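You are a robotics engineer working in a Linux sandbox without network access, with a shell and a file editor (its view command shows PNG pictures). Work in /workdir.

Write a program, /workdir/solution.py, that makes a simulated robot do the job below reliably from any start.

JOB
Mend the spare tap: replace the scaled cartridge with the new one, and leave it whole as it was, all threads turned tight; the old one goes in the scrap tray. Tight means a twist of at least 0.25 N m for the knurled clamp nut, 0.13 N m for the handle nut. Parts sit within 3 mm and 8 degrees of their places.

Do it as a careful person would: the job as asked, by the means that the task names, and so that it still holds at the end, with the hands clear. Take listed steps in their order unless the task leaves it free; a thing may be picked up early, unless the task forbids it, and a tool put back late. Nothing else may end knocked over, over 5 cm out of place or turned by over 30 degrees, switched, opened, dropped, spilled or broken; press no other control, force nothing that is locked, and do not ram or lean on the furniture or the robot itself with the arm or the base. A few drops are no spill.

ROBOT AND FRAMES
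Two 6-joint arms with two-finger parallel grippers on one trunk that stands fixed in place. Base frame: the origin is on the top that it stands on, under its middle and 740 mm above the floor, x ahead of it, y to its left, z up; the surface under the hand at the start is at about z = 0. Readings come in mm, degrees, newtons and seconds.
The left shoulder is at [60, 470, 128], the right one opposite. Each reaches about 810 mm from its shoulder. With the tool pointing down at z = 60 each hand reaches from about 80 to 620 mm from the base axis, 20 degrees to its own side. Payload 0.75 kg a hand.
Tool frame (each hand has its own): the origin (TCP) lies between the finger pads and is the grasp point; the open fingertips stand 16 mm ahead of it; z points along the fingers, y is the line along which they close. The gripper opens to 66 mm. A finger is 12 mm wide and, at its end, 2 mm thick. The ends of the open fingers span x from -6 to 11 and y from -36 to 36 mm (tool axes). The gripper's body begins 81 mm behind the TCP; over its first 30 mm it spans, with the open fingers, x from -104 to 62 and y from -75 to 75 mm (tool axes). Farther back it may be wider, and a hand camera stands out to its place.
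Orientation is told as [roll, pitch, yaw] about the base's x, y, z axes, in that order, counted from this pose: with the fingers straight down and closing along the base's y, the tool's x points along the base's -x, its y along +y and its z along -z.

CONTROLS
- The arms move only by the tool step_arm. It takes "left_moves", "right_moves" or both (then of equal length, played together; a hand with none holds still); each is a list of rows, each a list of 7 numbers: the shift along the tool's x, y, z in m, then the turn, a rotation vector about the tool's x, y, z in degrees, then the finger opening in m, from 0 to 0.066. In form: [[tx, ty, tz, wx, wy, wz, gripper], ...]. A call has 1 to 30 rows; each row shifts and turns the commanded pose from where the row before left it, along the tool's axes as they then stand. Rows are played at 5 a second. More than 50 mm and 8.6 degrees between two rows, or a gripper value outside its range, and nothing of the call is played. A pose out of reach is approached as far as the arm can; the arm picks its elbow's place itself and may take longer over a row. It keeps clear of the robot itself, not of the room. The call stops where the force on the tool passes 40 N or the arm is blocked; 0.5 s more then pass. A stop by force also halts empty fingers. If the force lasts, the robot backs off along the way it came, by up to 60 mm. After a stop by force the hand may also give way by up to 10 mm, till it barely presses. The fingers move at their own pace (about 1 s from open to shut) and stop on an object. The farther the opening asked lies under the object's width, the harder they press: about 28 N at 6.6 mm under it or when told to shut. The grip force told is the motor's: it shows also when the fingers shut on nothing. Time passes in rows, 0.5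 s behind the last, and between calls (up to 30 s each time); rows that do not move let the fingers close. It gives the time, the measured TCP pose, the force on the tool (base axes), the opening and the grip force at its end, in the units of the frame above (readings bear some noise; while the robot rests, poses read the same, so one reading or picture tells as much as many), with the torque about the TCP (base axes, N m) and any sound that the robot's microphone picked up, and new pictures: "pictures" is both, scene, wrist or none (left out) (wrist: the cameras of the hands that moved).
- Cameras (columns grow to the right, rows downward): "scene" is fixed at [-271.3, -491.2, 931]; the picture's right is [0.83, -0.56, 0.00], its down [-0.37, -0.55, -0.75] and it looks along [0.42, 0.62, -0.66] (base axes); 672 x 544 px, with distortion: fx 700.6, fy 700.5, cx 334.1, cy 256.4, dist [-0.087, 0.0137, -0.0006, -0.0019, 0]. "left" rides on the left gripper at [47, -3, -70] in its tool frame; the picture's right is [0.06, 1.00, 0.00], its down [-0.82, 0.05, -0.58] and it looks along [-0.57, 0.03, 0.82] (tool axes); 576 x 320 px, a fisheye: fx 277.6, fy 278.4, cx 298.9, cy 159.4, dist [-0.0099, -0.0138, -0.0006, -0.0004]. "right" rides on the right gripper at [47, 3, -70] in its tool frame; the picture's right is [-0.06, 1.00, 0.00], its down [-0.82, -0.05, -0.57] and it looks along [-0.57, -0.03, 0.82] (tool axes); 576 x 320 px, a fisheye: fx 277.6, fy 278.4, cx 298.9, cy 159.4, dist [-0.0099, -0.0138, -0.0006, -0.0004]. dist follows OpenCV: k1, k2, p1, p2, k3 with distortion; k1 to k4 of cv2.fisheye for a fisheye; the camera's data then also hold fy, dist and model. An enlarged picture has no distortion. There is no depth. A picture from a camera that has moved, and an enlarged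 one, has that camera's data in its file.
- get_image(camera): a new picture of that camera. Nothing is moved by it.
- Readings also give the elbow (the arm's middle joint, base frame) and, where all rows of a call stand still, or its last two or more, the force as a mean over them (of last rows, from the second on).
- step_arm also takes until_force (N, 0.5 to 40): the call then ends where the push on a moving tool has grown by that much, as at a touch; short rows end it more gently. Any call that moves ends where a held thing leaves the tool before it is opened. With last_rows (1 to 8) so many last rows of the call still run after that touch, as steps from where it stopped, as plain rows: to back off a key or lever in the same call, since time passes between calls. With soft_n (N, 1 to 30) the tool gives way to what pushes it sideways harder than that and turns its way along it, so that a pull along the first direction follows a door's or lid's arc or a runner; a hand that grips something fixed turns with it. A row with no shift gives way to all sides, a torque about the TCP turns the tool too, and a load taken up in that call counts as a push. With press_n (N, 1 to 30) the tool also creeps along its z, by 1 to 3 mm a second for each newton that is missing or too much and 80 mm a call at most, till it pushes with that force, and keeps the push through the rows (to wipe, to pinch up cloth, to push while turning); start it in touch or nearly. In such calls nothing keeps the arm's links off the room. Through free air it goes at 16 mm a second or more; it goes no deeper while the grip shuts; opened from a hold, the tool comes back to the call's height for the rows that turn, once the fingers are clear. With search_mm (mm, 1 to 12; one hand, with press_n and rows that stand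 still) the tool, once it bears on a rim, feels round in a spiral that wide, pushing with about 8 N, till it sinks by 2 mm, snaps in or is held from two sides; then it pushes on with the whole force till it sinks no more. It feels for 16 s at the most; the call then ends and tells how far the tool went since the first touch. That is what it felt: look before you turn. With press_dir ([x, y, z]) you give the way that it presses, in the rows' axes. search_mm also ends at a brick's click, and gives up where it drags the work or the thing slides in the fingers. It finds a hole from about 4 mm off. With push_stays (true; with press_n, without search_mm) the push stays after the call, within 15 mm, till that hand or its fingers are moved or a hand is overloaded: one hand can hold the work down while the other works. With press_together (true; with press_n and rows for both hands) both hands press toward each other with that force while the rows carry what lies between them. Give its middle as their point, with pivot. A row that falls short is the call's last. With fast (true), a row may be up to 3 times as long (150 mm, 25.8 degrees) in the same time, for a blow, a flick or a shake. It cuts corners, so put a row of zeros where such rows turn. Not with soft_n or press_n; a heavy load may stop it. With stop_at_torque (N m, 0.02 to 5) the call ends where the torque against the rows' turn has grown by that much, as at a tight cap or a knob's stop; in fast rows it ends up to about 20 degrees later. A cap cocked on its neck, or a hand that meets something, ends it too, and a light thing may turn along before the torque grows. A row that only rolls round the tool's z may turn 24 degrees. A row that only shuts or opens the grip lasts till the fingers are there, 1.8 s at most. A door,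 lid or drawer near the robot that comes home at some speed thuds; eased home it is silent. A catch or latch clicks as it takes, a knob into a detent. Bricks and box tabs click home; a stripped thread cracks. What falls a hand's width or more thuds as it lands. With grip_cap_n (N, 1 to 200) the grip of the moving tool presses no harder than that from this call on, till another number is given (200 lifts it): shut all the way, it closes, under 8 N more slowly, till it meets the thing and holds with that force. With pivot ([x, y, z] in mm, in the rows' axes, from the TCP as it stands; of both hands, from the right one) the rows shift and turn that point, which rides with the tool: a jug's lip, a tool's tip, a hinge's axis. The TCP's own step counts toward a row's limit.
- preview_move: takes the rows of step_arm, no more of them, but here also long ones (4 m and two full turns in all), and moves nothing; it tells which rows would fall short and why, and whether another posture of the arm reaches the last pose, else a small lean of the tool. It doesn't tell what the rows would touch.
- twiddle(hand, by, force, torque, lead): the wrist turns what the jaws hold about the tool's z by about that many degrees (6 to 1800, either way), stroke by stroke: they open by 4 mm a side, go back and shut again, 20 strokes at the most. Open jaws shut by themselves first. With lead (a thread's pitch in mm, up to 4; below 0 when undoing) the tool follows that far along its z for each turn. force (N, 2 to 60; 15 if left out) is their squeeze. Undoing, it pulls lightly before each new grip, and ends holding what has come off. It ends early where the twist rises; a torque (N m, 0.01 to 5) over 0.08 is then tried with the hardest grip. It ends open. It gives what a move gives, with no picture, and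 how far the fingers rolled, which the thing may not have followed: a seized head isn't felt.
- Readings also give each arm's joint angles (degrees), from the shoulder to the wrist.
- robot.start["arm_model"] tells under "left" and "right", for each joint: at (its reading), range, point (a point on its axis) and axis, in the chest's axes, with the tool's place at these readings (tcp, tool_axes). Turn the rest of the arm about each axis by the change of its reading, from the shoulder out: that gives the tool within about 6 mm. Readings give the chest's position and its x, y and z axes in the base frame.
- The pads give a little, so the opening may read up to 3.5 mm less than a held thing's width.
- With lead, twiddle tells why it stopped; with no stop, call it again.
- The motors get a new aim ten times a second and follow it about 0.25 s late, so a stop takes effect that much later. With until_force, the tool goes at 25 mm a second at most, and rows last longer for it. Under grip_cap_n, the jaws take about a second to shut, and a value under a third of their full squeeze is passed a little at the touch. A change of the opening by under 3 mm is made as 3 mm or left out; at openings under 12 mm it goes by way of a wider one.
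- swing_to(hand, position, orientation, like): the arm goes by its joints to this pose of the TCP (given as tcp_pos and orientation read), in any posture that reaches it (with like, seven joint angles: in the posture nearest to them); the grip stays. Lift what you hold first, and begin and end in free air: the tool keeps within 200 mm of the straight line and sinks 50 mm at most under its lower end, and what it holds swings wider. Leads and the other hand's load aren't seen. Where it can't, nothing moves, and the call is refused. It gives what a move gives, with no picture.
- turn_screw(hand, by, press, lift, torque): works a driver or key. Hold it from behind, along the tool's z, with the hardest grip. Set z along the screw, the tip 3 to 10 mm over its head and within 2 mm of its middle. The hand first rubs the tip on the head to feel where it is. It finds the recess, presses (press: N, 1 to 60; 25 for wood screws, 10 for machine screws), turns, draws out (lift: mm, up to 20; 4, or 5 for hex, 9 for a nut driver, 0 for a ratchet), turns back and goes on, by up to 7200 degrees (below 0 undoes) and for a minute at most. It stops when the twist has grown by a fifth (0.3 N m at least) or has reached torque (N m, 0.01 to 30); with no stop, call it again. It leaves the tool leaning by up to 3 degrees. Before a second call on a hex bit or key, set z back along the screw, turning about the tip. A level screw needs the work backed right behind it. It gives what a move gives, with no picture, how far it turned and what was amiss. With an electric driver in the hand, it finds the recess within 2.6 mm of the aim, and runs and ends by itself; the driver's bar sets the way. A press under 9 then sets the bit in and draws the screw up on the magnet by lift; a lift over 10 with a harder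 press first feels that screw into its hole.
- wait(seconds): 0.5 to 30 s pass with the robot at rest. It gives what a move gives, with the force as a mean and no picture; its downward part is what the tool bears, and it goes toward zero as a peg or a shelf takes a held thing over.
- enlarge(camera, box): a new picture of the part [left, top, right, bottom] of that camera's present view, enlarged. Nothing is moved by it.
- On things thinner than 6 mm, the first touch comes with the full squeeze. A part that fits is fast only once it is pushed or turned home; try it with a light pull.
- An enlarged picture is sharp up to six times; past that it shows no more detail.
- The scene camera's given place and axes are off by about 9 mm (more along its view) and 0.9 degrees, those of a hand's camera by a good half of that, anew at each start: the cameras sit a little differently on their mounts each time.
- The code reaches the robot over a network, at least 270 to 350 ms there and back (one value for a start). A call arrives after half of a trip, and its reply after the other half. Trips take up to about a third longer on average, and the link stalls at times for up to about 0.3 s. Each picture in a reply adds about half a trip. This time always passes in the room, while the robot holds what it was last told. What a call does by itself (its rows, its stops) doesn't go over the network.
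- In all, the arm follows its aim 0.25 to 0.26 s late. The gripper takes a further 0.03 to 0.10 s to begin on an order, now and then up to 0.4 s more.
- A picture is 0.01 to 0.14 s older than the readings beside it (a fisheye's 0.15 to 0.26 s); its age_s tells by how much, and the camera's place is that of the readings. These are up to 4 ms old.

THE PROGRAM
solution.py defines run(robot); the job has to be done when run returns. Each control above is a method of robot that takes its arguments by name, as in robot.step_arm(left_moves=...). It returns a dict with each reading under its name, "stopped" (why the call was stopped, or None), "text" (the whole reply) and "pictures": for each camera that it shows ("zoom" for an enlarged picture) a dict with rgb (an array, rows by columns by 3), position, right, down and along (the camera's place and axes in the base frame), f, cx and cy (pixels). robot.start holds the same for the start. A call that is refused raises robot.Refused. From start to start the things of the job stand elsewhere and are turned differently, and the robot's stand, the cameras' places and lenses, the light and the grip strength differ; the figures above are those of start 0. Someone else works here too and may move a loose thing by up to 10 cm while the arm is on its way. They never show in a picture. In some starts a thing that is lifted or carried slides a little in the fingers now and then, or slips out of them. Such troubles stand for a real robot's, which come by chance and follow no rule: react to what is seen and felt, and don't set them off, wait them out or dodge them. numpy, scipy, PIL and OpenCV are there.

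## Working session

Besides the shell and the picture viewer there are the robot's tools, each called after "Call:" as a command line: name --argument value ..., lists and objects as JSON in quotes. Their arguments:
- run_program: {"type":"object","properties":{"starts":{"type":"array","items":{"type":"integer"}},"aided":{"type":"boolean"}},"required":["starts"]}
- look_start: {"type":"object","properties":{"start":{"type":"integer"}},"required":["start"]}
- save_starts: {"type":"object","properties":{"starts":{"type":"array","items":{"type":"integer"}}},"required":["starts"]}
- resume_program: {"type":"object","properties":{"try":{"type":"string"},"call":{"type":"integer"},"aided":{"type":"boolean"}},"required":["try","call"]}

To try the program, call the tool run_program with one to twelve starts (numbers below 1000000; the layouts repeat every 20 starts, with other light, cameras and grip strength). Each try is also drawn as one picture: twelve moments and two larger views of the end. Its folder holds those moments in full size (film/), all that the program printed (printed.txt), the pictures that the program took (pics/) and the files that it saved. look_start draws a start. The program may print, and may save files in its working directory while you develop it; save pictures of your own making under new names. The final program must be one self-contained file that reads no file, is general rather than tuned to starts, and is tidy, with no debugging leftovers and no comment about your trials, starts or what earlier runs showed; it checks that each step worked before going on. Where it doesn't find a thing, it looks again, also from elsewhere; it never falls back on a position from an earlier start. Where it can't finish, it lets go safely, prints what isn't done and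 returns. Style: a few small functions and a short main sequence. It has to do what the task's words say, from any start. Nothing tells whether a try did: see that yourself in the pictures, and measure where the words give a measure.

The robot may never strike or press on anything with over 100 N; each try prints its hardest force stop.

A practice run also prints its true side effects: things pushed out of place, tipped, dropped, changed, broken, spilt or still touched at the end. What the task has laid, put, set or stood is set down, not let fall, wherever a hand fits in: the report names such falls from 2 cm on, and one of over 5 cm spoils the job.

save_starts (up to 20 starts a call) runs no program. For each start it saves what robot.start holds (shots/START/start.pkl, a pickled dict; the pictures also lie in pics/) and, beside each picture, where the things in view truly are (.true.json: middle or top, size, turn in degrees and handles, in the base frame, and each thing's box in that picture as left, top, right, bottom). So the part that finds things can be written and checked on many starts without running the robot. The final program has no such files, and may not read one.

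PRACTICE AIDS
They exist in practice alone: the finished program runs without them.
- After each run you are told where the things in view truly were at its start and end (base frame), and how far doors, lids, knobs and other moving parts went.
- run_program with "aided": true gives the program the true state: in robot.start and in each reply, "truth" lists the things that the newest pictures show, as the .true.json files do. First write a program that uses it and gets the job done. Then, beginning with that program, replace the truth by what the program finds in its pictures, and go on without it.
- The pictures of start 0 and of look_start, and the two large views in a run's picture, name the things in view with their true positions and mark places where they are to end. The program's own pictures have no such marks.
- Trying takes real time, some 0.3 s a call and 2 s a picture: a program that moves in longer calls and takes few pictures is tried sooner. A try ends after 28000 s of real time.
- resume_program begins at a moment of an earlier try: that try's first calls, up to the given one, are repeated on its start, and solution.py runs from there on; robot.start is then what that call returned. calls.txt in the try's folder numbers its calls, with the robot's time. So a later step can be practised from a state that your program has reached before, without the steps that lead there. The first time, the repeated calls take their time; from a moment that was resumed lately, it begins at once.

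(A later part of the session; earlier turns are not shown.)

```bash
cd /workdir && cat dev/c3_edges.py dev/c4_slab.py dev/c5_parts.py
```

```text
# ---------------------------------------------------------------- fitting outlines to pictures

def polyline(corners, spacing=0.7):
    """Short pieces (first point, second point) along a chain of corners."""
    pieces = []
    for a, b in zip(np.array(corners, float)[:-1], np.array(corners, float)[1:]):
        count = int(norm(b - a) / spacing) + 1
        points = a + (b - a) * (np.arange(count)[:, None] + 0.5) / count
        pieces.append(np.stack([points, points + (b - a) / norm(b - a) * 0.05], axis=1))
    return np.concatenate(pieces)


def circle(radius, z):
    angles = np.linspace(0, 2 * np.pi, int(5 * radius) + 10, endpoint=False)[:, None] + [0, 0.002]
    return np.dstack([radius * np.cos(angles), radius * np.sin(angles), np.full(angles.shape, float(z))])


def sample(image, pixels):
    pixels = pixels.astype(np.float32)
    return cv2.remap(image, pixels[..., 0], pixels[..., 1], cv2.INTER_LINEAR, borderMode=cv2.BORDER_REPLICATE)


def across(view, pieces):
    """Where pieces of an outline lie in a picture, their normals there, and which of them are in it."""
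    ends = view.project(pieces)
    pixels, along = ends[..., 0, :], ends[..., 1, :] - ends[..., 0, :]
    normals = along[..., ::-1] * [1, -1] / (norm(along, axis=-1, keepdims=True) + 1e-9)
    return pixels, normals, ((pixels > 3) & (pixels < np.array(view.rgb.shape[1::-1]) - 4)).all(axis=-1)


def tones(view):
    if not hasattr(view, "tones"):
        view.tones = cv2.GaussianBlur(np.log(view.rgb.astype(np.float32) + 12), (0, 0), 1.0)
    return view.tones


def warmth(view):
    return cv2.GaussianBlur(tones(view)[..., 0] - tones(view)[..., 2], (0, 0), 1.5)


def nearest_edges(view, pieces, reach):
    """For each piece, the strongest edge within reach pixels: its place, its normal and a weight from 0 to 1."""
    pixels, normals, inside = across(view, pieces)
    steps = np.arange(-reach - 1, reach + 1.1, 0.5)
    line = pixels[:, None] + steps[:, None] * normals[:, None]
    side = normals[:, None, ::-1] * [1, -1]
    profile = sum(sample(tones(view), line + shift * side) for shift in (-1.5, 0, 1.5)) / 3
    slope = norm(profile[:, 2:] - profile[:, :-2], axis=2)
    left, mid, right = slope[:, :-2], slope[:, 1:-1], slope[:, 2:]
    peak = (mid >= left) & (mid > right)
    best = (np.minimum(mid, 0.15) * peak * np.exp(-0.5 * (steps[2:-2] / (0.7 * reach)) ** 2)).argmax(axis=1)
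    left, mid, right, peak = (a[np.arange(len(best)), best] for a in (left, mid, right, peak))
    shift = steps[2:-2][best] + np.clip(0.25 * (right - left) / (2 * mid - left - right + 1e-9), -0.5, 0.5)
    return pixels + shift[:, None] * normals, normals, inside * peak * np.clip((mid - 0.012) / 0.05, 0, 1)


def fit_edges(views, outlines, about, guess, spread):
    """Moves each view's outline, given in the frame about, onto edges; gives the six numbers and the share on edges."""
    guess = found = np.array(guess, float)
    prior = np.diag(np.array(spread, float) ** -2)

    def misses(values):
        return np.concatenate([((view.project(apply(about @ frame(*values), outline[:, 0])) - pixels) * normals).sum(axis=1)
                               for view, outline, (pixels, normals, _) in zip(views, outlines, edges)])
    scale = views[0].scale(about)
    close = max(1.2, 0.25 * scale)
    for reach in np.geomspace(np.clip(1.6 * scale, 3, 14), 2 * close, 4).round():
        edges = [nearest_edges(view, apply(about @ frame(*found), outline), reach) for view, outline in zip(views, outlines)]
        weights = np.concatenate([edge[2] for edge in edges])
        for _ in range(4):
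            miss = misses(found)
            slopes = np.array([(misses(found + step) - miss) / 0.02 for step in 0.02 * np.eye(6)]).T
            trust = weights / (1 + (miss / (0.3 * reach)) ** 2) ** 2 / 8
            found = found - np.linalg.solve(slopes.T @ (trust[:, None] * slopes) + prior,
                                            slopes.T @ (trust * miss) + prior @ (found - guess))
    return found, np.mean(weights * (abs(misses(found)) < close))


def best_guesses(views, outlines, about, spans, count):
    """Tries a grid of six numbers within spans; gives the few, well apart, whose outlines run best along edges."""
    step = max(1.0, 2.2 / views[0].scale(about))
    steps = step * np.r_[1, 1, 1, [np.degrees(1 / norm(outlines[0], axis=2).max())] * 3]
    ranges = [np.arange(-(span // size), span // size + 1) * size for span, size in zip(spans, steps)]
    grid = np.stack(np.meshgrid(*ranges), axis=-1).reshape(-1, 6)
    scores = np.zeros(len(grid))
    for view, outline in zip(views, outlines):
        gx, gy = cv2.Sobel(tones(view), -1, 1, 0) / 8, cv2.Sobel(tones(view), -1, 0, 1) / 8
        xx, yy, xy = (gx * gx).sum(axis=2), (gy * gy).sum(axis=2), (gx * gy).sum(axis=2)
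        field = np.dstack([xx - yy, 2 * xy]) / (xx + yy + 0.015 ** 2)[..., None]
        field = cv2.GaussianBlur(field, (0, 0), 0.3 * step * view.scale(about))
        outline = outline[::len(outline) // 120 + 1]
        for chunk in np.array_split(np.arange(len(grid)), len(grid) // 2000 + 1):
            turns = Rotation.from_rotvec(grid[chunk, 3:], degrees=True).as_matrix()
            pieces = np.einsum("gij,pej->gpei", turns, outline) + grid[chunk, None, None, :3]
            pixels, normals, inside = across(view, apply(about, pieces))
            along = sample(field, pixels) * np.dstack([normals[..., 0] ** 2 - normals[..., 1] ** 2, 2 * normals.prod(axis=2)])
            scores[chunk] += (along.sum(axis=2) * inside).mean(axis=1)
    best = []
    while len(best) < count and scores.max() > -np.inf:
        best.append(grid[scores.argmax()])
        scores[(abs(grid - best[-1]) < 2.5 * steps).all(axis=1)] = -np.inf
    return best


def fit_outline(views, outline, guess, about, spans, spread, count=4):
    """The pose near guess at which outline(eye) fits the views best, and its share on edges.

    The search reaches as far as spans along and round the axes of the frame about; spread tells how free each is.
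    """
    outlines = [apply(inv(about) @ guess, outline(apply(inv(guess), view.pose[:3, 3]))) for view in views]
    starts = [np.zeros(6)] + (best_guesses(views, outlines, about, spans, count) if any(spans) else [])
    fits = [fit_edges(views, outlines, about, start, spread) for start in starts]
    found, share = max(fits, key=lambda fit: fit[1] + 0.03 * (fit is fits[0]))
    return about @ frame(*found) @ inv(about) @ guess, share


class Shape:
    """A turned shape: barrels (radius, foot, top), further rims (radius, z), and the lines of a key that points to +y."""

    def __init__(self, barrels, rims, key=()):
        self.barrels, self.rims, self.key = barrels, rims, key
        self.radius, self.height = barrels[0][0], max(z for _, z in rims)

    def seen(self, pieces, eye):
        """The pieces that no barrel hides from the point eye."""
        points, rays = pieces[:, 0].T, (eye - pieces[:, 0]).T + 1e-9
        nearest = -(points[:2] * rays[:2]).sum(axis=0) / (rays[:2] ** 2).sum(axis=0)
        hidden = np.zeros(len(pieces), bool)
        for radius, foot, top in self.barrels:
            enters, leaves = np.sort(([[foot + 0.2], [top - 0.2]] - points[2]) / rays[2], axis=0).clip(0, 1)
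            hidden |= (enters < leaves) & (norm(points[:2] + nearest.clip(enters, leaves) * rays[:2], axis=0) < radius - 0.15)
        return pieces[~hidden]

    def round(self, eye):
        """The round part of the outline, as seen from the point eye."""
        pieces = [circle(*rim) for rim in self.rims]
        for radius, foot, top in self.barrels:
            pieces += [circle(radius, foot), circle(radius, top)]
            if norm(eye[:2]) > 1.5 * radius:
                for side in (-1, 1):
                    x, y = radius * direction(bearing(eye) + side * np.degrees(np.arccos(radius / norm(eye[:2]))))
                    pieces.append(polyline([(x, y, foot), (x, y, top)], 1.3))
        return self.seen(np.concatenate(pieces), eye)

    def keyed(self, _):
        return np.concatenate([polyline(chain) for chain in self.key])

    def whole(self, eye):
        return np.concatenate([self.round(eye), self.seen(self.keyed(eye), eye)]) if self.key else self.round(eye)

    def fit(self, views, guess, about, spans, spread):
        """Fits the body first, then turns the key into place; gives the pose and the share on edges."""
        body = self.round if spans[5] > 20 else self.whole
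        pose, share = fit_outline(views, body, guess, about, [*spans[:5], 0], [*spread[:5], 0.01])
        if self.key and spans[5]:
            axis = pose @ frame(z=self.barrels[0][2])
            pose, _ = fit_outline(views, self.keyed, pose, axis, [0] * 5 + [spans[5]], [0.01] * 5 + [10])
            pose, share = fit_outline(views, self.whole, pose, pose @ inv(guess) @ about, [0] * 6, spread)
        return pose, share

# ---------------------------------------------------------------- the granite slab as a calibration target

SLAB_TOP = 33.0
PLAN_STEP, PLAN_SIZE, PATCH = 0.5, 600, 14


class Slab:
    """The speckles of the tap's slab: they calibrate the arm and tell where the hand camera is."""

    def __init__(self, middle):
        self.corner = np.array(middle[:2]) - PLAN_STEP * PLAN_SIZE / 2
        self.height = SLAB_TOP
        self.patches = {}

    def grain(self, view):
        """A plan of the slab's level with even contrast, and where it shows speckles."""
        plan = view.plan(self.corner, (PLAN_SIZE, PLAN_SIZE), self.height, PLAN_STEP)
        grey = np.log(cv2.cvtColor(plan, cv2.COLOR_RGB2GRAY).astype(np.float32) + 15)
        detail = cv2.GaussianBlur(grey, (0, 0), 1) - cv2.GaussianBlur(grey, (0, 0), 5)
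        busy = cv2.blur((abs(detail) > 0.035).astype(np.float32), (2 * PATCH + 1,) * 2)
        whole = cv2.erode(plan.max(axis=2), np.ones((2 * PATCH + 9,) * 2)) > 0
        return detail / np.sqrt(cv2.GaussianBlur(detail ** 2, (0, 0), 8) + 1e-3), (busy > 0.55) & whole

    def middle(self, view):
        """The middle of the largest speckled patch in a view, or None."""
        count, _, stats, centres = cv2.connectedComponentsWithStats(self.grain(view)[1].astype(np.uint8))
        if count > 1 and stats[1:, 4].max() * PLAN_STEP ** 2 > 3000:
            return self.points(centres[1 + stats[1:, 4].argmax()])[0, :2]

    def cut(self, view, spacing):
        grain, speckled = self.grain(view)
        spots = range(60, PLAN_SIZE - 60, spacing)
        return {(x, y): grain[y - PATCH:y + PATCH + 1, x - PATCH:x + PATCH + 1] for x in spots for y in spots if speckled[y, x]}

    def points(self, cells):
        cells = np.array(cells, float).reshape(-1, 2)
        return np.c_[self.corner + PLAN_STEP * cells, np.full(len(cells), self.height)]

    @staticmethod
    def match(patches, grain, reach):
        """The cells of the patches that are found in a plan, where they are found, and how well."""
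        cells, places, scores = [], [], []
        for (x, y), patch in patches.items():
            half = PATCH + reach
            score = cv2.matchTemplate(grain[y - half:y + half + 1, x - half:x + half + 1], patch, cv2.TM_CCOEFF_NORMED)
            row, column = np.unravel_index(score.argmax(), score.shape)
            if score[row, column] > 0.72 and 0 < min(row, column) and max(row, column) < 2 * reach:
                peaks = score[row, column - 1:column + 2], score[row - 1:row + 2, column]
                fine = [(c - a) / (4 * b - 2 * a - 2 * c + 1e-9) for a, b, c in peaks]
                cells.append((x, y))
                places.append((x + column - reach + fine[0], y + row - reach + fine[1]))
                scores.append(score[row, column])
        return cells, places, scores

    def pairs(self, views, reach, spacing):
        grains = [self.grain(view)[0] for view in views]
        for i, view in enumerate(views):
            patches = self.cut(view, spacing)
            for k in range(i + 1, len(views)):
                cells, places, _ = self.match(patches, grains[k], reach)
                if len(cells) >= 8:
                    yield (i, view.sights(view.project(self.points(cells))),
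                           k, views[k].sights(views[k].project(self.points(places))))

    def calibrate(self, arm, views):
        """Finds the joint offsets and the camera mount with which all views show the speckles in the same places."""
        mount, spread = arm.mount, np.r_[0.3, 0.3, 6, 6, 6, 3, 3, 0.7, 0.7, 5, np.tile([0.25] * 3 + [0.06] * 3, len(views))]
        found = np.zeros(len(spread))

        def cameras(values):
            arm.offsets = np.r_[0, values[:5]]
            arm.mount = frame(*values[5:7], 0, *values[7:9]) @ mount
            self.height = SLAB_TOP + values[9]
            return [arm.pose_at(view.joints) @ arm.mount @ frame(*play) for view, play in zip(views, values[10:].reshape(-1, 6))]

        def misses(values):
            poses = cameras(values)
            return np.concatenate([(meet_level(poses[i], a, self.height) - meet_level(poses[k], b, self.height))[:, :2]
                                   for i, a, k, b in pairs])
        for reach, spacing, scales in ((44, 28, (10, 3, 1, 0.5)), (8, 14, (0.5, 0.2, 0.1))):
            pairs = list(self.pairs(views, reach, spacing))
            if len(pairs) < len(views):
                raise Trouble("too few views show the tap's slab")
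            for scale in scales:
                miss = misses(found)
                trust = np.repeat(1 / (1 + (norm(miss, axis=1) / scale) ** 2) ** 2, 2) / max(scale, 0.2) ** 2
                slopes = np.array([(misses(found + step) - miss).ravel() / 0.01 for step in 0.01 * np.eye(len(found))]).T
                found = found - np.linalg.solve(slopes.T @ (trust[:, None] * slopes) + np.diag(spread ** -2.0),
                                                slopes.T @ (trust * miss.ravel()) + found / spread ** 2)
            for view, pose in zip(views, cameras(found)):
                view.pose = pose
        if np.median(norm(misses(found), axis=1)) > 0.25:
            raise Trouble("the arm could not be calibrated")
        self.keep(views)

    def keep(self, views):
        """Keeps, for each cell, the patch that the other views confirm best."""
        grains, best = [self.grain(view)[0] for view in views], {}
        for i, view in enumerate(views):
            patches, support = self.cut(view, 12), {}
            for grain in grains[:i] + grains[i + 1:]:
                for cell, _, score in zip(*self.match(patches, grain, 2)):
                    support[cell] = support.get(cell, 0) + (score - 0.7) ** 2
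            for cell, score in support.items():
                if score > best.get(cell, 0.03):
                    best[cell], self.patches[cell] = score, patches[cell]

    def locate(self, picture, guess):
        """The pose of a picture's camera as the speckles tell it, or None."""
        view = View(picture, guess)
        for reach in (24, 4):
            cells, places, _ = self.match(self.patches, self.grain(view)[0], reach)
            if len(cells) < 25:
                return None
            points, pixels, guess = self.points(cells), view.project(self.points(places)), view.pose
            fit = least_squares(lambda step: (view.project(points, guess @ frame(*step)) - pixels).ravel(),
                                np.zeros(6), loss="soft_l1", f_scale=0.1)
            view.pose = guess @ frame(*fit.x)
        return view.pose if np.median(abs(fit.fun)) < 0.3 else None

    def locate_far(self, picture, guess):
        """The same for a slab that has been shifted or turned a long way."""
        known, seen = np.zeros((PLAN_SIZE, PLAN_SIZE)), self.grain(View(picture, guess))[0]
        for (x, y), patch in self.patches.items():
            known[y - PATCH:y + PATCH + 1, x - PATCH:x + PATCH + 1] = patch
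        (old, old_looks), (new, new_looks) = (cv2.SIFT_create().detectAndCompute(np.uint8(np.clip(128 + 50 * grain, 0, 255)), None)
                                              for grain in (known, seen))
        pairs = cv2.BFMatcher(crossCheck=True).match(old_looks, new_looks) if new else []
        if len(pairs) > 20:
            places = self.points([new[pair.trainIdx].pt for pair in pairs]), self.points([old[pair.queryIdx].pt for pair in pairs])
            back, _ = cv2.estimateAffinePartial2D(*(np.float32(points[:, :2]) for points in places), ransacReprojThreshold=1.5)
            return None if back is None else self.locate(picture, frame(*back[:, 2], rz=bearing(back[:, 0])) @ guess)



# ---------------------------------------------------------------- the parts of the tap

PINCH, TIP = frame(z=TIPS - 3), frame(x=3.3, z=TIPS)
ALL_ROUND = range(0, 360, 15)
PITCHES = (0, 15, -15, 25, -25, 35, -35, 50, -40, 70, -70, 90, -90, 115, -110, 140, -130, 160, -155, 180)


def bar(half_width, near, far, z):
    return [(-half_width, near, z), (-half_width, far, z), (half_width, far, z), (half_width, near, z)]


def square(half_width, near, far, z):
    return bar(half_width, near, far, z) + [(-half_width, near, z)]


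class Part(Shape):
    """A part, with its origin under its foot.

    seat and mouth: how high the foot is on the tap when home, and when it first meets its guide.
    tips and yaw: how far above the foot, and from which side, the fingertips take it to fit it.
    spot: where its middle waits, and its yaw there, in the tap's frame.
    thread: its pitch, its length and the twist that makes it tight.
    tilts: the turns about x, y and its own axis with which it can rest on the table, upright first.
    stances: those with which it is set down, if they differ; from the slanted ones it tips upright when let go.
    juts: blocks round what may stand in the fingers' way.
    pose is where it was last known to be, and held its pose in the tool's frame while it is in the fingers.
    """

    steep, askew = 0.55, 0.17    # how far the tool must point down, and the line between the fingers may be off the level

    def __init__(self, name, shape, seat, mouth, tips, spot, yaw=90, thread=None, tilts=((0, 0), (0, 90), (0, 180)), stances=(), juts=()):
        super().__init__(*shape)
        self.name, self.seat, self.mouth, self.tips, self.spot, self.thread = name, seat, mouth, tips, spot, thread
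        self.width = self.girth = 2 * max(radius for radius, foot, top in self.barrels if foot < tips < top)
        self.loose = thread[1] if thread else 0
        self.grasp = hanging(0, 0, tips + TIPS, yaw)
        self.juts, self.blocks = list(juts), [((0, 0, 0), (0, 0, top + 2), radius) for radius, _, top in self.barrels] + list(juts)
        self.points = np.concatenate([self.round(np.array([0, 0, 900])), circle(self.radius, 0), *map(polyline, self.key)])[:, 0]
        self.middle = frame(*(self.points.min(axis=0) + self.points.max(axis=0)) / 2)
        self.over = self.middle @ frame(ry=180) @ inv(self.middle)
        self.rests, self.stances = ([self.lying(frame(rx=rx) @ frame(ry=ry) @ frame(rz=sum(roll))) for rx, ry, *roll in group]
                                    for group in (tilts, stances or tilts))
        self.pose = self.held = None

    def lying(self, turned):
        """The pose, turned like this one, in which the part touches the table with its middle over the origin."""
        pose = frame(*-(turned @ self.middle)[:3, 3]) @ turned
        return raised(pose, -apply(pose, self.points)[:, 2].min())

    def span(self, _):
        """How wide the part is between the fingers at a grasp."""
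        return self.girth

    def leaning(self, yaw, pitch):
        """A grasp with the fingers leaning from the part's axis toward the bearing yaw."""
        return hanging(0, 0, self.tips + 3, yaw, pitch) @ frame(x=-3 * abs(np.sin(np.radians(pitch))), z=3 - TIPS)

    def turned(self, pose, grasp, turns):
        """The pairs (pose, grasp) in which a grasp is turned about the part's axis; a round part has no yaw of its own."""
        return [(pose, frame(rz=turn) @ grasp) if self.key else (pose @ frame(rz=turn), grasp) for turn in turns]

    def ways(self, pose):
        """All pairs (pose, grasp) by which the part might be taken."""
        return [way for pitch in PITCHES for way in self.turned(pose, self.leaning(0, pitch), ALL_ROUND)]

    def allows(self, tool):
        """Tells whether a tool pose points down enough to take the part or set it down."""
        return bool(-tool[2, 2] > self.steep and abs(tool[2, 1]) < self.askew)

    def carried(self, _, grasp):
        """What a grasp of the part in some pose becomes once the part is lifted."""
        return grasp

    def best_stance(self, pose, grasp):
        """How upright, from -1 to 1, the part can be set down if it is taken so."""
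        return max([rest[2, 2] for rest in self.stances if self.allows(rest @ self.carried(pose, grasp))], default=-1)


class Handle(Part):
    """The handle. To be turned upright, it is let hang by its lever, stood on its hub's rim and let tip."""

    steep, askew = 0.28, 0.85

    def span(self, grasp):
        hub, lever = (self.girth, 18) if abs(grasp[0, 1]) + abs(grasp[1, 1]) > 0.5 else (22, 9)
        return hub if grasp[1, 3] < 40 else lever

    def ways(self, pose):
        """Besides round the hub, the fingers may close on the lever's end or on the hub's faces."""
        levers = [frame(y=72, z=14.7, ry=face) @ hanging(0, 0, 0, -90, pitch) @ frame(x=-3, z=3 - TIPS - 0.08 * pitch)
                  for face in (0, 90, 180, 270) for pitch in (0, 25)]
        faces = [frame(z=11, ry=face) @ hanging(0, 0, 0, yaw, pitch) @ frame(x=-3, z=6 - TIPS)
                 for face in (90, 270) for yaw in (-90, 90) for pitch in (0, 25, -25)]
        return super().ways(pose) + [(pose, grasp) for grasp in levers + faces]

    def carried(self, pose, grasp):
        droop = 68 - np.degrees(np.arcsin(pose[2, 1]))
        return grasp @ PINCH @ frame(ry=-droop) @ inv(PINCH) if grasp[1, 3] > 40 and pose[2, 2] < 0.5 else grasp

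    def best_stance(self, pose, grasp):
        best = super().best_stance(pose, grasp)
        return best if best > 0.5 else -1

    def keyed(self, eye):
        """The outline of the lever's face that is turned to the eye; from below, of the hub's socket too."""
        if abs(eye[0]) > abs(eye[2]):
            return polyline([(7 * np.sign(eye[0]), y, z) for y, z in ((18, 11.5), (84, 11.5), (84, 18.3), (18, 18.3))])
        return super().keyed(eye) if eye[2] > 0 else np.r_[polyline(bar(8, 18, 83.7, 10.3)), polyline(square(4.6, -4.6, 4.6, 0), 0.2)]

    def skin(self):
        """Evenly spread points of the surface, from the middle, and their normals."""
        pairs = [(rim + (0, 0, z), rim / 17) for rim in circle(17, 0)[::4, 0] for z in (4, 11, 18)]
        for side in (-1, 1):
            pairs += [((x, y, 11 + 11 * side), (0, 0, side)) for x, y in np.mgrid[-13.5:14:5.4, -13.5:14:5.4].T.reshape(-1, 2) if x * x + y * y < 256]
            pairs += [((x, y, 15 + 4.5 * side), (0, 0, side)) for x in (-5, 0, 5) for y in range(21, 84, 6)]
            pairs += [((7.7 * side, y, z), (side, 0, 0)) for z in (13, 17) for y in range(21, 84, 6)]
        points, normals = np.array(pairs, float).transpose(1, 0, 2)
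        return points - self.middle[:3, 3], normals


class Cartridge(Part):
    """A cartridge. It is taken by its neck, or round its body if it lies on its side."""

    def span(self, grasp):
        return self.girth if (grasp @ PINCH)[2, 3] > 31 else 2 * self.radius

    def ways(self, pose):
        ways = super().ways(pose)
        return ways + [(pose, raised(grasp, -26)) for _, grasp in ways if lean(pose) > 45]


LUG = [bar(3.4, 15, 19, 31.1)] + [[(x, 19, 21), (x, 19, 31.1)] for x in (-3.4, 3.4)]
STEM = [square(4.2, -4.2, 4.2, 68.7)] + [[(x, y, 49.4), (x, y, 68.7)] for x in (-4.2, 4.2) for y in (-4.2, 4.2)]
CARTRIDGE = [(14.8, 1.2, 31.1), (10.4, 31.1, 47.4), (2.5, 68.7, 80.8)], [(9, 49.4), (1.4, 82)], LUG + STEM
HANDLE_NUT = Part("handle nut", ([(10.8, 0, 10.9), (10.55, 10.9, 15.9)], [(8.6, 18), (2.5, 0)]), 165.3, 174, 6.5, (12, 290, -90),
                  thread=(1.0, 3.2, 0.13))
HANDLE = Handle("handle", ([(17, 0, 21)], [(16, 22), (2.7, 22)], [bar(7.7, 19, 82, 19)]), 143.3, 160.7, 7, (-205, 25, -40),
                tilts=((-8, 0), (-6, 90), (-6, -90), (-2, 180)),
                stances=((-8, 0), (20, 0), (32, 0), (44, 0), (56, 0), (-6, 90), (-6, -90), (-2, 180)),
                juts=[((-7.7, 17, 9), (7.7, 84, 21), 0), ((0, 0, 0), (0, 0, 22), 17)])
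DOME = Part("dome cover", ([(27.25, 0, 47.7)], [(23.75, 51.2), (11.8, 51.2), (25, 0)]), 92, 128, 26, (48, 330, -90))
RING = Part("stop ring", ([(16.9, 0, 10.3)], [(11.1, 10.3), (11.1, 0)]), 127.4, 141, 3.5, (-18, 246, -90), tilts=[(0, 0)])
CLAMP_NUT = Part("clamp nut", ([(23.7, 0, 20.3)], [(22.7, 21.3), (11, 21.3), (20.3, 0)]), 106.2, 124, 9, (-135, 15, -15),
                 thread=(1.5, 5.1, 0.25), stances=((0, 0), (0, 45), (0, -45), (0, 90), (0, 180)))
OLD, NEW = (Cartridge(name, CARTRIDGE, 92, 117, 35.5, (-125, -50, 0), yaw=-90, tilts=((0, 0), (0, 90)),
                      stances=((0, 0), *((0, 90, roll) for roll in ALL_ROUND)), juts=[((0, 0, 0), (0, 0, 31), 14.8)])
            for name in ("old cartridge", "new cartridge"))
COVERS = (HANDLE_NUT, HANDLE, DOME, RING, CLAMP_NUT)
PARTS = (*COVERS, OLD, NEW)
WHOLE_TAP = Shape([(27.25, 92, 139.7), (17, 143.3, 164.3), (10.8, 165.3, 181.2)], [(23.75, 143.2), (16, 165.3), (8.6, 183.3)],
                  [bar(7.7, 19, 82, 162.3)])
TAP_ON_SLAB = Shape(WHOLE_TAP.barrels, WHOLE_TAP.rims, WHOLE_TAP.key + [square(70, -80, 120, SLAB_TOP)])
```

```bash
cd /workdir && cat dev/c6_tap.py dev/c6a_room.py dev/c7_hand.py
```

```text
# ---------------------------------------------------------------- finding the tap

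FINGER = ([(12.42, 11.46, -5), (8.29, 1.94, 16)], [(8.29, -0.11, 16), (-1.65, -0.11, 16), (-12.56, 2.96, -15)])


def overlooking(place, height, yaw):
    """The tool pose from which the hand camera has a free view of a place on the table."""
    return hanging(*place - direction(yaw) * (0.33 * height - 22), height, yaw)


def look_down(arm, place):
    arm.travel(arm.within_reach(overlooking(place, 270, arm.outward(frame(*place)))), 270)
    return arm.look()


def fit_mount(arm):
    """Corrects the camera's mount by the outline of the open fingers; tells whether that worked."""
    view = arm.zoom([175, 55, 435, 315])
    view.pose = arm.mount
    finger = np.concatenate([polyline(chain) for chain in FINGER]) + [0, arm.width / 2, 0]
    fingers, share = fit_outline([view], lambda _: np.concatenate([finger, finger * [1, -1, 1]]), np.eye(4), np.eye(4),
                                 [22, 20, 22, 0, 0, 0], [4, 4, 4, 0.3, 0.3, 0.6])
    if share > 0.6:
        arm.mount = inv(fingers) @ arm.mount
    return share > 0.6


def find_slab(arm):
    for place in ((280, 220), (280, 400), (280, 40), (430, 220), (130, 150)):
        middle = Slab(place).middle(look_down(arm, np.array(place, float)))
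        if middle is not None:
            return Slab(middle).middle(look_down(arm, middle))


def circle_round(arm, middle):
    """Views of a place from many sides, heights and leans."""
    for yaw, height, pitch in ((0, 290, 0), (50, 245, -12), (100, 285, 8), (75, 240, 0), (20, 240, 10),
                               (-20, 250, -15), (-60, 290, -5), (-100, 245, 0), (-130, 270, -12)):
        back = 40 + np.tan(np.radians(pitch)) * (height - 60)
        arm.move(arm.within_reach(hanging(*middle - direction(yaw) * back, height, yaw, pitch)), rest=2)
        yield arm.look()


class Tap:
    """The tap's pose: the origin on the table under its axis, y along the spout. Its slab keeps it up to date.

    survey holds views of the table round it as it was at first, tray the place of the scrap tray,
    strays the spots where something unknown was felt, tried the tool poses at which the part in work could not be taken,
    and grey the warmth that colourless things have in the pictures.
    """

    def __init__(self, arm):
        self.arm, self.drift, self.tray = arm, np.eye(4), None
        self.survey, self.strays, self.tried = [], [], []
        middle = find_slab(arm)
        if middle is None:
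            raise Trouble("the tap was not found")
        if not fit_mount(arm):
            raise Trouble("the fingers were not seen")
        self.slab, views = Slab(middle), list(circle_round(arm, middle))
        self.slab.calibrate(arm, views)
        speckles = self.slab.points(list(self.slab.patches))
        self.grey = np.median([sample(warmth(view), view.project(speckles[None])) for view in views])
        guess = frame(*speckles[:, :2].mean(axis=0))
        self.on_slab, rough = TAP_ON_SLAB.fit(views, guess, guess @ frame(z=140), [70, 70, 0, 0, 0, 180], [5, 5, 1, 0.1, 0.1, 5])
        views = [self.close_up(yaw) for yaw in (-90, 0, 90)]
        self.on_slab, share = WHOLE_TAP.fit(views, self.on_slab, self.on_slab @ frame(z=140), [2, 2, 0, 0, 0, 0],
                                            [3, 3, 1, 0.02, 0.02, 0.05])
        if rough < 0.45 or share < 0.3:
            raise Trouble("the tap was not recognised")
        arm.elbow_limit = max(arm.elbow_limit, self.pose[1, 3] + 340)

    @property
    def pose(self):
        return self.drift @ self.on_slab

    def bears(self, part):
        """Tells whether a part is known to be upright on the tap's axis."""
        return part.held is None and part.pose is not None and norm((part.pose - self.pose)[:2, 3]) < 12 and part.pose[2, 2] > 0.95

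    def off_slab(self, points):
        """How far points lie outside the slab's rim in the plan; below 0 inside."""
        return (abs(apply(inv(self.pose), points)[..., :2] - [0, 20]) - [70, 100]).max(axis=-1)

    def close_up(self, yaw):
        self.arm.move(self.pose @ hanging(0, 0, 225, yaw), rest=2)
        self.sight()
        view = self.arm.zoom_on(apply(self.pose, np.concatenate([circle(28, 110), circle(30, 183)])))
        view.pose = inv(self.drift) @ view.pose
        return view

    def sight(self):
        """Takes the tap's pose anew from where the hand is."""
        view = self.arm.look()
        for locate in (self.slab.locate, self.slab.locate_far):
            before, camera = self.pose, locate(view.lens, inv(self.drift) @ view.pose)
            if camera is not None:
                self.drift = view.pose @ inv(camera)
                if norm(difference(self.pose, before)) < 15:
                    return self.pose
                break
        raise Trouble("the tap is not where it was")


# ---------------------------------------------------------------- room for the hand

# A block is two corners of a box and a radius that is added round it in the plan.
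FIXTURES = (((-900, -900, -90), (900, 900, 0), 0), ((-70, -80, 0), (70, 120, SLAB_TOP), 0),      # table, slab
            ((0, 0, 0), (0, 0, 117), 25), ((0, 0, 0), (0, 150, 105), 11),                        # body, spout
            ((-900, 420, 0), (900, 900, 900), 0))                                                # side wall
MAST = (((0, 0, 0), (0, 0, 150), 55), ((0, 0, 0), (0, 0, 900), 35))
PEDESTAL = (((0, 0, 0), (0, 0, 190), 68),)
TRAY, STRAY = ((0, 0, 0), (0, 0, 22), 70), ((0, 0, 0), (0, 0, 20), 15)
SPARE_SPOTS = [(-150, -20), (-210, 0), (-130, 40), (-130, -80), (-200, -70), (-270, 20), (-60, -150), (0, -150), (60, -160), (40, 210)]
SHORT = frame(z=-50)


def near_mast(pose, margin=0):
    return norm(pose[:2, 3]) < 166 + margin


@functools.lru_cache
def hand_points(shut, opened):
    """Points on the fingers at these two openings, and on the gripper's body, camera and wrist."""
    fingers = [(3 + x * (5 + 0.3 * back), side * y, TIPS - back) for back in (0, 7, 15, 25, 40, 65)
               for x in (-1, 0, 1) for side in (-1, 1) for y in (shut / 2, opened / 2 + 2 + 0.45 * back)]
    grids = (np.mgrid[-104:62:9j, -75:75:8j, -161:-81:3j], np.mgrid[30:62:2j, -20:20:3j, -80:-60:2j],
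             np.mgrid[-40:40:3j, -40:40:3j, -290:-200:3j])
    return np.concatenate([fingers] + [grid.reshape(3, -1).T for grid in grids])


def obstacles(tap, but=None):
    """Poses and blocks of all that is known to stand near, but for one part; the table comes first."""
    things = [(tap.pose, FIXTURES), (np.eye(4), MAST), (frame(*tap.arm.shoulder), PEDESTAL), (tap.tray, [TRAY]),
              *((pose, [STRAY]) for pose in tap.strays), *((part.pose, part.blocks) for part in PARTS if part is not but)]
    return [(pose, block) for pose, blocks in things if pose is not None for block in blocks]


def gaps(points, blocks):
    """How far each point is from the nearest block."""
    def gap(local, low, high, radius):
        out = local - local.clip(low, high)
        return np.hypot(np.maximum(norm(out[:, :2], axis=1) - radius, 0), out[:, 2])
    return np.min([gap(apply(inv(pose), points), *block) for pose, block in blocks], axis=0)


def clearance(tap, tool, points, blocks):
    """The room that these points of the hand have at a tool pose, from 0 to 2.5; under 1 is tight."""
    x, _, z = apply(inv(tap.pose) @ tool, points).T
    toward_leaflet = (x - 0.58 * z).max() - 100
    return min(2.5, 2.5 - toward_leaflet / 55, (gaps(apply(tool, points), blocks) / (2.3 - 0.08 * points[:, 2])).min())


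def room(tap, part, pose, grasp, taken=False):
    """The hand's room at a grasp of a part with this pose; till the part is taken, its own juts count."""
    tool, span = pose @ grasp, part.span(grasp)
    if not part.allows(tool):
        return 0.0
    juts = [(pose, block) for block in part.juts if not taken and gaps(apply(tool, [(3, 0, TIPS - 3)]), [(pose, block)]) > 3]
    return clearance(tap, tool, hand_points(span, span + SLACK), obstacles(tap, part) + juts)


def open_to(arm, tap, tool):
    """Tells whether the arm can come to a tool pose and leave it upward, and has not been there in vain."""
    untried = all(norm(difference(tool, tried)) > 9 for tried in tap.tried)
    aloof = norm(tool[:2, 3] - arm.shoulder) > 280 and (lean(tool) < 30 or norm(tool[:2, 3]) > 300)
    return (untried and all(arm.reaches(pose) for pose in (tool, tool @ SHORT, raised(tool, 40)))
            and (aloof or arm.clears_base(tool @ SHORT, tool)))


def usable(arm, tap, part, ways, least=1.0, taken=False):
    """Those of these pairs (a pose of the part, a grasp) that the hand can take, the roomiest and most upright first."""
    scored = [(room(tap, part, pose, grasp, taken), pose, grasp) for pose, grasp in ways]
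    for space, pose, grasp in sorted(scored, key=lambda way: round(lean(way[1] @ way[2]) / 60 - way[0], 1)):
        if space >= least and open_to(arm, tap, pose @ grasp):
            yield pose, grasp


def places_for(arm, tap, part, grasp, rest):
    """Poses in which a part can be rested from this grasp: upright on its own spot, else on spare ones."""
    others = obstacles(tap, part)[1:]
    spots = [part.spot, part.spot[:2]] * (rest is part.stances[0]) + SPARE_SPOTS
    for x, y, *yaw in [spot for spot in spots if part.allows(rest @ grasp) and not near_mast(tap.pose @ frame(*spot[:2]), 6)]:
        poses = [tap.pose @ frame(x, y, rz=turn) @ rest for turn in yaw or ALL_ROUND]
        ways = [(pose, grasp) for pose in poses if gaps(apply(pose, part.points[::8]), others).min() > 12]
        yield from (pose for pose, _ in usable(arm, tap, part, ways, taken=True))


def resting_place(arm, tap, part, grasp):
    """The pose in which to set down a part that is held so, or None: upright if possible, else so that it can be taken better."""
    for rest in part.stances:
        for place in places_for(arm, tap, part, grasp, rest):
            ways = (way for way in part.ways(place) if part.best_stance(*way) > rest[2, 2] + 0.3)
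            if rest[2, 2] > 0.5 or any(usable(arm, tap, part, ways, 1.1)):
                return place


def way_up(arm, tap, part, wanted):
    """A pose and grasp for taking a resting part, and whether it is the wanted grasp or one to set it down better; or None."""
    for least in (1.0, 0.3):
        for turns in () if wanted is None else ([0], (15, -15) if part.key else ALL_ROUND):
            for pose, grasp in usable(arm, tap, part, part.turned(part.pose, wanted, turns), least):
                return pose, grasp, True
        ways = sorted(usable(arm, tap, part, part.ways(part.pose), least), key=lambda way: -round(part.best_stance(*way), 1))
        places = [(resting_place(arm, tap, part, part.carried(*way)), way) for way in ways[:10]]
        for _, way in sorted([pair for pair in places if pair[0] is not None], key=lambda pair: -round(pair[0][2, 2], 1)):
            return *way, False


def way_out(arm, tap, part):
    """For drawing a part into the open: the tool pose with the shut fingertips on its middle, and the shift that frees it best."""
    points, middle, others = apply(part.pose, part.points), (part.pose @ part.middle)[:3, 3], obstacles(tap, part)
    higher = [(pose, block) for pose, block in others if pose[2, 3] + block[1][2] > points[:, 2].min() + 8]
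    shifts = [frame(*45 * direction(angle)) for angle in ALL_ROUND]
    shifts.sort(key=lambda shift: -sum(gaps(points + share * shift[:3, 3], higher).min() for share in (0.2, 0.5, 1)))
    off = norm(points[:, :2] - middle[:2], axis=1)
    top = points[off < off.min() + 5, 2].max()
    for shift, pitch, yaw in itertools.product(shifts[:5], (0, 25, 45), ALL_ROUND):
        tool = hanging(*middle[:2], top, yaw, pitch) @ inv(TIP)
        if all(clearance(tap, pose, hand_points(0, 0), others) >= 1 and open_to(arm, tap, pose) for pose in (tool, shift @ tool)):
            return tool, shift
    raise Trouble(f"the {part.name} lies where the hand cannot take it")


# ---------------------------------------------------------------- handling a part

CARRY = 225.0
STROKE = 320.0


def picture_of(arm, part, pose):
    return arm.zoom_on(apply(pose, part.points), margin=22)


def holds(arm, part):
    return arm.opening == 0 and abs(arm.width + 1 - part.width) < 2.5


def check_hold(arm, part):
    if not holds(arm, part):
        raise Trouble(f"the {part.name} is not in the fingers")


def close_on(arm, part, pose, grasp):
    """Takes a part that has this pose, with the tool at grasp in the part's frame."""
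    arm.settle(pose @ grasp, PINCH, pace=7)
    part.held, part.width = inv(grasp), part.span(grasp)
    arm.grip(0)
    check_hold(arm, part)


def inspect(arm, part):
    """Measures how the part lies in the fingers; tells whether it has slid."""
    check_hold(arm, part)
    guess = arm.pose @ part.held
    views = [picture_of(arm, part, guess)]
    pose, share = None, 0
    for spans in ([6, 0, 12, 0, 9, 10], [10, 0, 18, 0, 35, 45]):
        if share <= 0.45:
            fit = part.fit(views, guess, arm.pose @ PINCH, spans, [3, 0.3, 3, 0.5, 5, 5])
            pose, share = fit if fit[1] > share + 0.03 else (pose, share)
    if share < 0.35:
        raise Trouble(f"the {part.name} was not recognised in the fingers")
    part.held = inv(arm.pose) @ pose
    return norm(difference(pose, guess) / [0.6, 0.6, 1.5, 2, 2, 4]) > 1


def loosen(arm):
    """Pulls lightly at what the fingers hold; tells whether it came along."""
    arm.anchor()
    start = arm.planned
    for height in np.arange(1.3, 16, 1.3):
        arm.glide(raised(start, height))
        if arm.force[2] < -14:
            break
        if arm.pose[2, 3] > start[2, 3] + 3:
            return True
    arm.glide(start)
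    return False


def sink(arm, point, z, push=10.0):
    """Lowers a point of the tool in short steps till something bears the push or snaps; gives its height above z."""
    while True:
        gap = (arm.pose @ point)[2, 3] - z
        lag = arm.pose[2, 3] - arm.planned[2, 3]
        if arm.force[2] > push or lag > 22 or gap < -4 or "snap" in arm.reply["text"]:
            return gap
        arm.glide(raised(arm.planned, -2.0 if gap > 3 else -1.2))


def release(arm, part):
    if part.held is not None:
        part.pose, part.held = arm.pose @ part.held, None
    arm.grip(part.width + SLACK)


def let_go(arm, part):
    """Takes the load off a part that stands, and opens the fingers."""
    arm.glide(raised(arm.planned, np.clip((arm.force[2] - 5) / 6, 0, 5)))
    release(arm, part)


def withdraw(arm, distance):
    arm.move(arm.within_reach(arm.pose @ frame(z=-distance)), 10)
    arm.grip(OPEN)


def hold_over(arm, part, pose):
    arm.travel(raised(pose, 40) @ inv(part.held), CARRY)
    inspect(arm, part)


def set_down(arm, tap, part, pose):
    """Rests the part, which is held over its place, on the table or in the tray."""
    arm.settle(raised(pose, 8) @ inv(part.held), part.held, within=1.5, pace=7)
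    if sink(arm, part.held, pose[2, 3]) > 2:
        inspect(arm, part)
    if (arm.pose @ part.held)[2, 3] > pose[2, 3] + 8:
        tap.strays.append(pose)
        raise Trouble(f"the {part.name} could not be set down")
    let_go(arm, part)
    withdraw(arm, 50)


def park(arm, tap, part):
    """Sets the held part down on a free spot: upright if the grasp allows it, at worst just as it hangs."""
    for _ in range(3):
        grasp = inv(part.held)
        pose = resting_place(arm, tap, part, grasp)
        if pose is None:
            pose = next(places_for(arm, tap, part, grasp, part.lying(DOWN @ part.held)), None)
        if pose is None:
            raise Trouble(f"there is no free spot for the {part.name}")
        hold_over(arm, part, pose)
        if norm(difference(inv(part.held), grasp)[3:]) < 8:
            break
    set_down(arm, tap, part, pose)
    if not any(np.isclose(pose[2, 2], rest[2, 2], atol=0.02) for rest in part.rests):
        part.pose = search(arm, tap, part)


# ---------------------------------------------------------------- work on the tap

def seen_on_tap(arm, tap, part):
    """The pose of a part on the tap's axis, seated or not, or None if it isn't there."""
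    arm.travel(tap.pose @ hanging(0, 0, 215, 90), CARRY)
    play = (part.mouth - part.seat) / 2
    guess = tap.sight() @ frame(z=part.seat + play)
    pose, share = part.fit([picture_of(arm, part, guess)], guess, guess, [1, 1, play + 3, 0, 0, 30], [1, 1, 4, 1, 1, 3])
    return pose if share > (0.6 if part in (DOME, CLAMP_NUT) else 0.45) else None


def above_seat(tap, part):
    return (inv(tap.pose) @ part.pose)[2, 3] - part.seat


def take_off(arm, tap, part, grasp):
    """Takes a part off the tap, unscrewing it if it is a nut."""
    height = part.seat + above_seat(tap, part)
    arm.travel(tap.pose @ hanging(0, 0, min(height + part.tips + 60, CARRY), heading(grasp)), CARRY)
    if part.thread:
        unscrew(arm, tap, part)
    else:
        pose = tap.sight() @ frame(z=height, rz=heading(inv(tap.pose) @ part.pose))
        if lean(grasp) > 5:
            arm.move(arm.within_reach(raised(pose, 45) @ grasp))
        close_on(arm, part, pose, grasp)
        if not loosen(arm):
            raise Trouble(f"the {part.name} does not come off")
    arm.move(raised(arm.pose, min(30, CARRY - arm.pose[2, 3])), 6)
    arm.move(arm.within_reach(raised(arm.pose, CARRY - arm.pose[2, 3])), 6)
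    check_hold(arm, part)


def begin_stroke(arm, tap, nut, height, turn):
    """Takes a nut that is so high above its seat, with the wrist free to turn it by a stroke, anticlockwise if turn is 1."""
    yaw = arm.outward(tap.pose) - turn * STROKE / 2
    arm.roll(-turn * STROKE / 2 - arm.joints[5] - arm.offsets[5])
    close_on(arm, nut, tap.sight() @ frame(z=nut.seat + height, rz=yaw - heading(tap.pose @ nut.grasp)), nut.grasp)


def unscrew(arm, tap, nut):
    pitch, length, _ = nut.thread
    rise, start = pitch * STROKE / 360, above_seat(tap, nut)
    for height in start + rise * np.arange(9):
        begin_stroke(arm, tap, nut, min(height, max(start, length)), 1)
        arm.roll(STROKE, rise)
        if height + rise > length and loosen(arm):
            return
        release(arm, nut)
    raise Trouble(f"the {nut.name} does not come off")


def align(arm, tap, part, z, within):
    """Holds the part over the tap's axis with its foot at z, anew if it has slid in the fingers meanwhile."""
    for _ in range(3):
        arm.settle(tap.sight() @ frame(z=z) @ inv(part.held), part.held, within, pace=6)
        if not inspect(arm, part):
            return


def put_on(arm, tap, part):
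    """Lowers the held part into its place on the tap; a nut comes to rest on its thread."""
    over = 126 if part is NEW else 180
    arm.travel(tap.pose @ frame(z=over + 8) @ inv(part.held), CARRY)
    inspect(arm, part)
    if part.mouth + 10 < over:
        align(arm, tap, part, over, 0.8)
    align(arm, tap, part, part.mouth + 2, 0.4)
    rest = tap.pose[2, 3] + part.seat + part.loose
    for radius in (1, 1.5, 2, 2.5, 3, 3):
        sink(arm, part.held, rest)
        inspect(arm, part)
        if (arm.pose @ part.held)[2, 3] < rest + 2.5:
            return let_go(arm, part)
        arm.stir(radius)
    raise Trouble(f"the {part.name} does not go on")


def press_home(arm, tap, part):
    """Presses on a part's top with the fingertips till it snaps in."""
    top = part.seat + part.height
    withdraw(arm, top + 25 - arm.pose[2, 3])
    arm.grip(34)
    arm.settle(tap.sight() @ hanging(0, 0, top + 5, 90) @ inv(TIP), TIP, 0.8)
    sink(arm, TIP, tap.pose[2, 3] + top, 30)


def screw_on(arm, tap, nut, free_strokes):
    """Runs a nut down its thread, after the free strokes in ever shorter steps as the twist grows, till it is well past tight."""
    pitch, length, tight = nut.thread
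    turned = twist = firm = 0
    for end in STROKE * np.arange(1, 7):
        begin_stroke(arm, tap, nut, max(0, length - pitch * turned / 360), -1)
        arm.glide(raised(arm.planned, -1.0))
        while turned < end and firm < 8 and twist < 1.5 * tight + 0.08:
            step = min(end - turned, STROKE if end <= free_strokes * STROKE else np.interp(twist, [0.08, 0.2], [15, 2]))
            arm.roll(-step, -pitch * step / 360)
            turned, twist = turned + step, arm.moment[2]
            firm += twist > tight + 0.06
        release(arm, nut)
        if firm == 8 or twist >= 1.5 * tight + 0.08:
            return
    raise Trouble(f"the {nut.name} does not come tight")
```

```bash
cd /workdir && python - <<'E'
s=open('dev/c1_geometry.py').read()
doc='''"""Replaces the cartridge of the spare tap with the left arm.

The arm and its hand camera are first calibrated on the speckles of the tap's slab. The handle nut, handle, dome cover,
stop ring and clamp nut are taken off and parked, the old cartridge is stood in the scrap tray, and the new one and the
other parts go on in reverse order. Every part is measured in the fingers and checked on the tap; one that has slipped
or been moved is looked for and taken again.
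"""
'''
if not s.startswith('"""'):
    open('dev/c1_geometry.py','w').write(doc+s)
E
cat > dev/final.sh <<'E'
cd /workdir
python - <<'P'
import glob,re
s="\n\n\n".join(open(f).read().strip("\n") for f in sorted(glob.glob('dev/c[0-9]*_*.py')))+"\n"
open('solution.py','w').write(s)
P
python -c "import ast;ast.parse(open('/workdir/solution.py').read())"
wc -l solution.py; awk '{ if (length($0)>m) m=length($0) } END {print m}' solution.py
E
sh dev/final.sh; grep -n "^# ---" solution.py; grep -n -i "debug\|trial\|dbg\|imwrite\|open(" solution.py; timeout 300 python tmp/b1.py 2>&1 | tail -15
```

```text
1729 solution.py
155
23:# ---------------------------------------------------------------- geometry (mm, degrees)
132:# ---------------------------------------------------------------- the arm
387:# ---------------------------------------------------------------- fitting outlines to pictures
548:# ---------------------------------------------------------------- the granite slab as a calibration target
682:# ---------------------------------------------------------------- the parts of the tap
836:# ---------------------------------------------------------------- finding the tap
940:# ---------------------------------------------------------------- room for the hand
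1060:# ---------------------------------------------------------------- handling a part
1178:# ---------------------------------------------------------------- work on the tap
1283:# ---------------------------------------------------------------- finding things on the table
1512:# ---------------------------------------------------------------- taking a part from the table
1619:# ---------------------------------------------------------------- the job
5 (-205,25,y-40)r2.5/j133 (-135,15,y-15)r2.5/j148 ['L0>(-125,-50,y0)s6', 'ok'] 1.0s
6 (-205,25,y-40)r2.5/j133 (-135,15,y-15)r2.5/j150 ['L0>(-125,-50,y0)s5'] 5.0s
7 (-205,25,y-40)r2.5/j123 (-135,15,y-15)r2.5/j142 ['ok'] 0.1s
8 (-205,25,y-40)r2.5/j133 (-135,15,y-15)r2.5/j148 ['ok'] 0.1s
9 (-205,25,y-40)r2.5/j120 (-135,15,y-15)r2.5/j138 ['ok'] 0.1s
10 (-205,25,y-40)r2.5/j120 (-135,15,y-15)r2.5/j138 ['ok'] 0.1s
11 (-205,25,y-40)r2.5/j123 (-135,15,y-15)r2.5/j142 ['L35>(-125,-50,y0)s6', 'L35>(-125,-50,y90)s6'] 11.8s
12 (-205,25,y-40)r1.7/j133 (-130,40,y105)r2.5/j-91 ['ok'] 0.2s
13 (-205,25,y-40)r2.5/j133 (-135,15,y-15)r2.5/j150 ['L0>(-125,-50,y0)s5'] 4.6s
14 (-205,25,y-40)r2.5/j133 (-135,15,y-15)r2.5/j148 ['L0>(-125,-50,y0)s6'] 4.0s
15 (-205,25,y-40)r2.5/j133 (-135,15,y-15)r2.5/j150 ['ok'] 0.1s
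16 (-205,25,y-40)r2.5/j133 (-135,15,y-15)r2.5/j148 ['L0>(-125,-50,y0)s6'] 3.1s
17 (-205,25,y-40)r2.5/j133 (-135,15,y-15)r2.5/j150 ['ok'] 0.1s
18 (-205,25,y-40)r2.5/j133 (-135,15,y-15)r2.5/j150 ['L15>(-125,-50,y0)s5', 'L15>(-125,-50,y105)s5', 'L15>(-125,-50,y90)s5'] 2.9s
19 (-205,25,y-40)r2.5/j133 (-135,15,y-15)r2.1/j150 ['L0>(-125,-50,y0)s5'] 3.3s
```

```bash
cd /workdir && mkdir -p dev/v055 && cp dev/c[0-9]*_*.py dev/v055/ && cp solution.py dev/v055/solution.py
```

```text
(no output)
```

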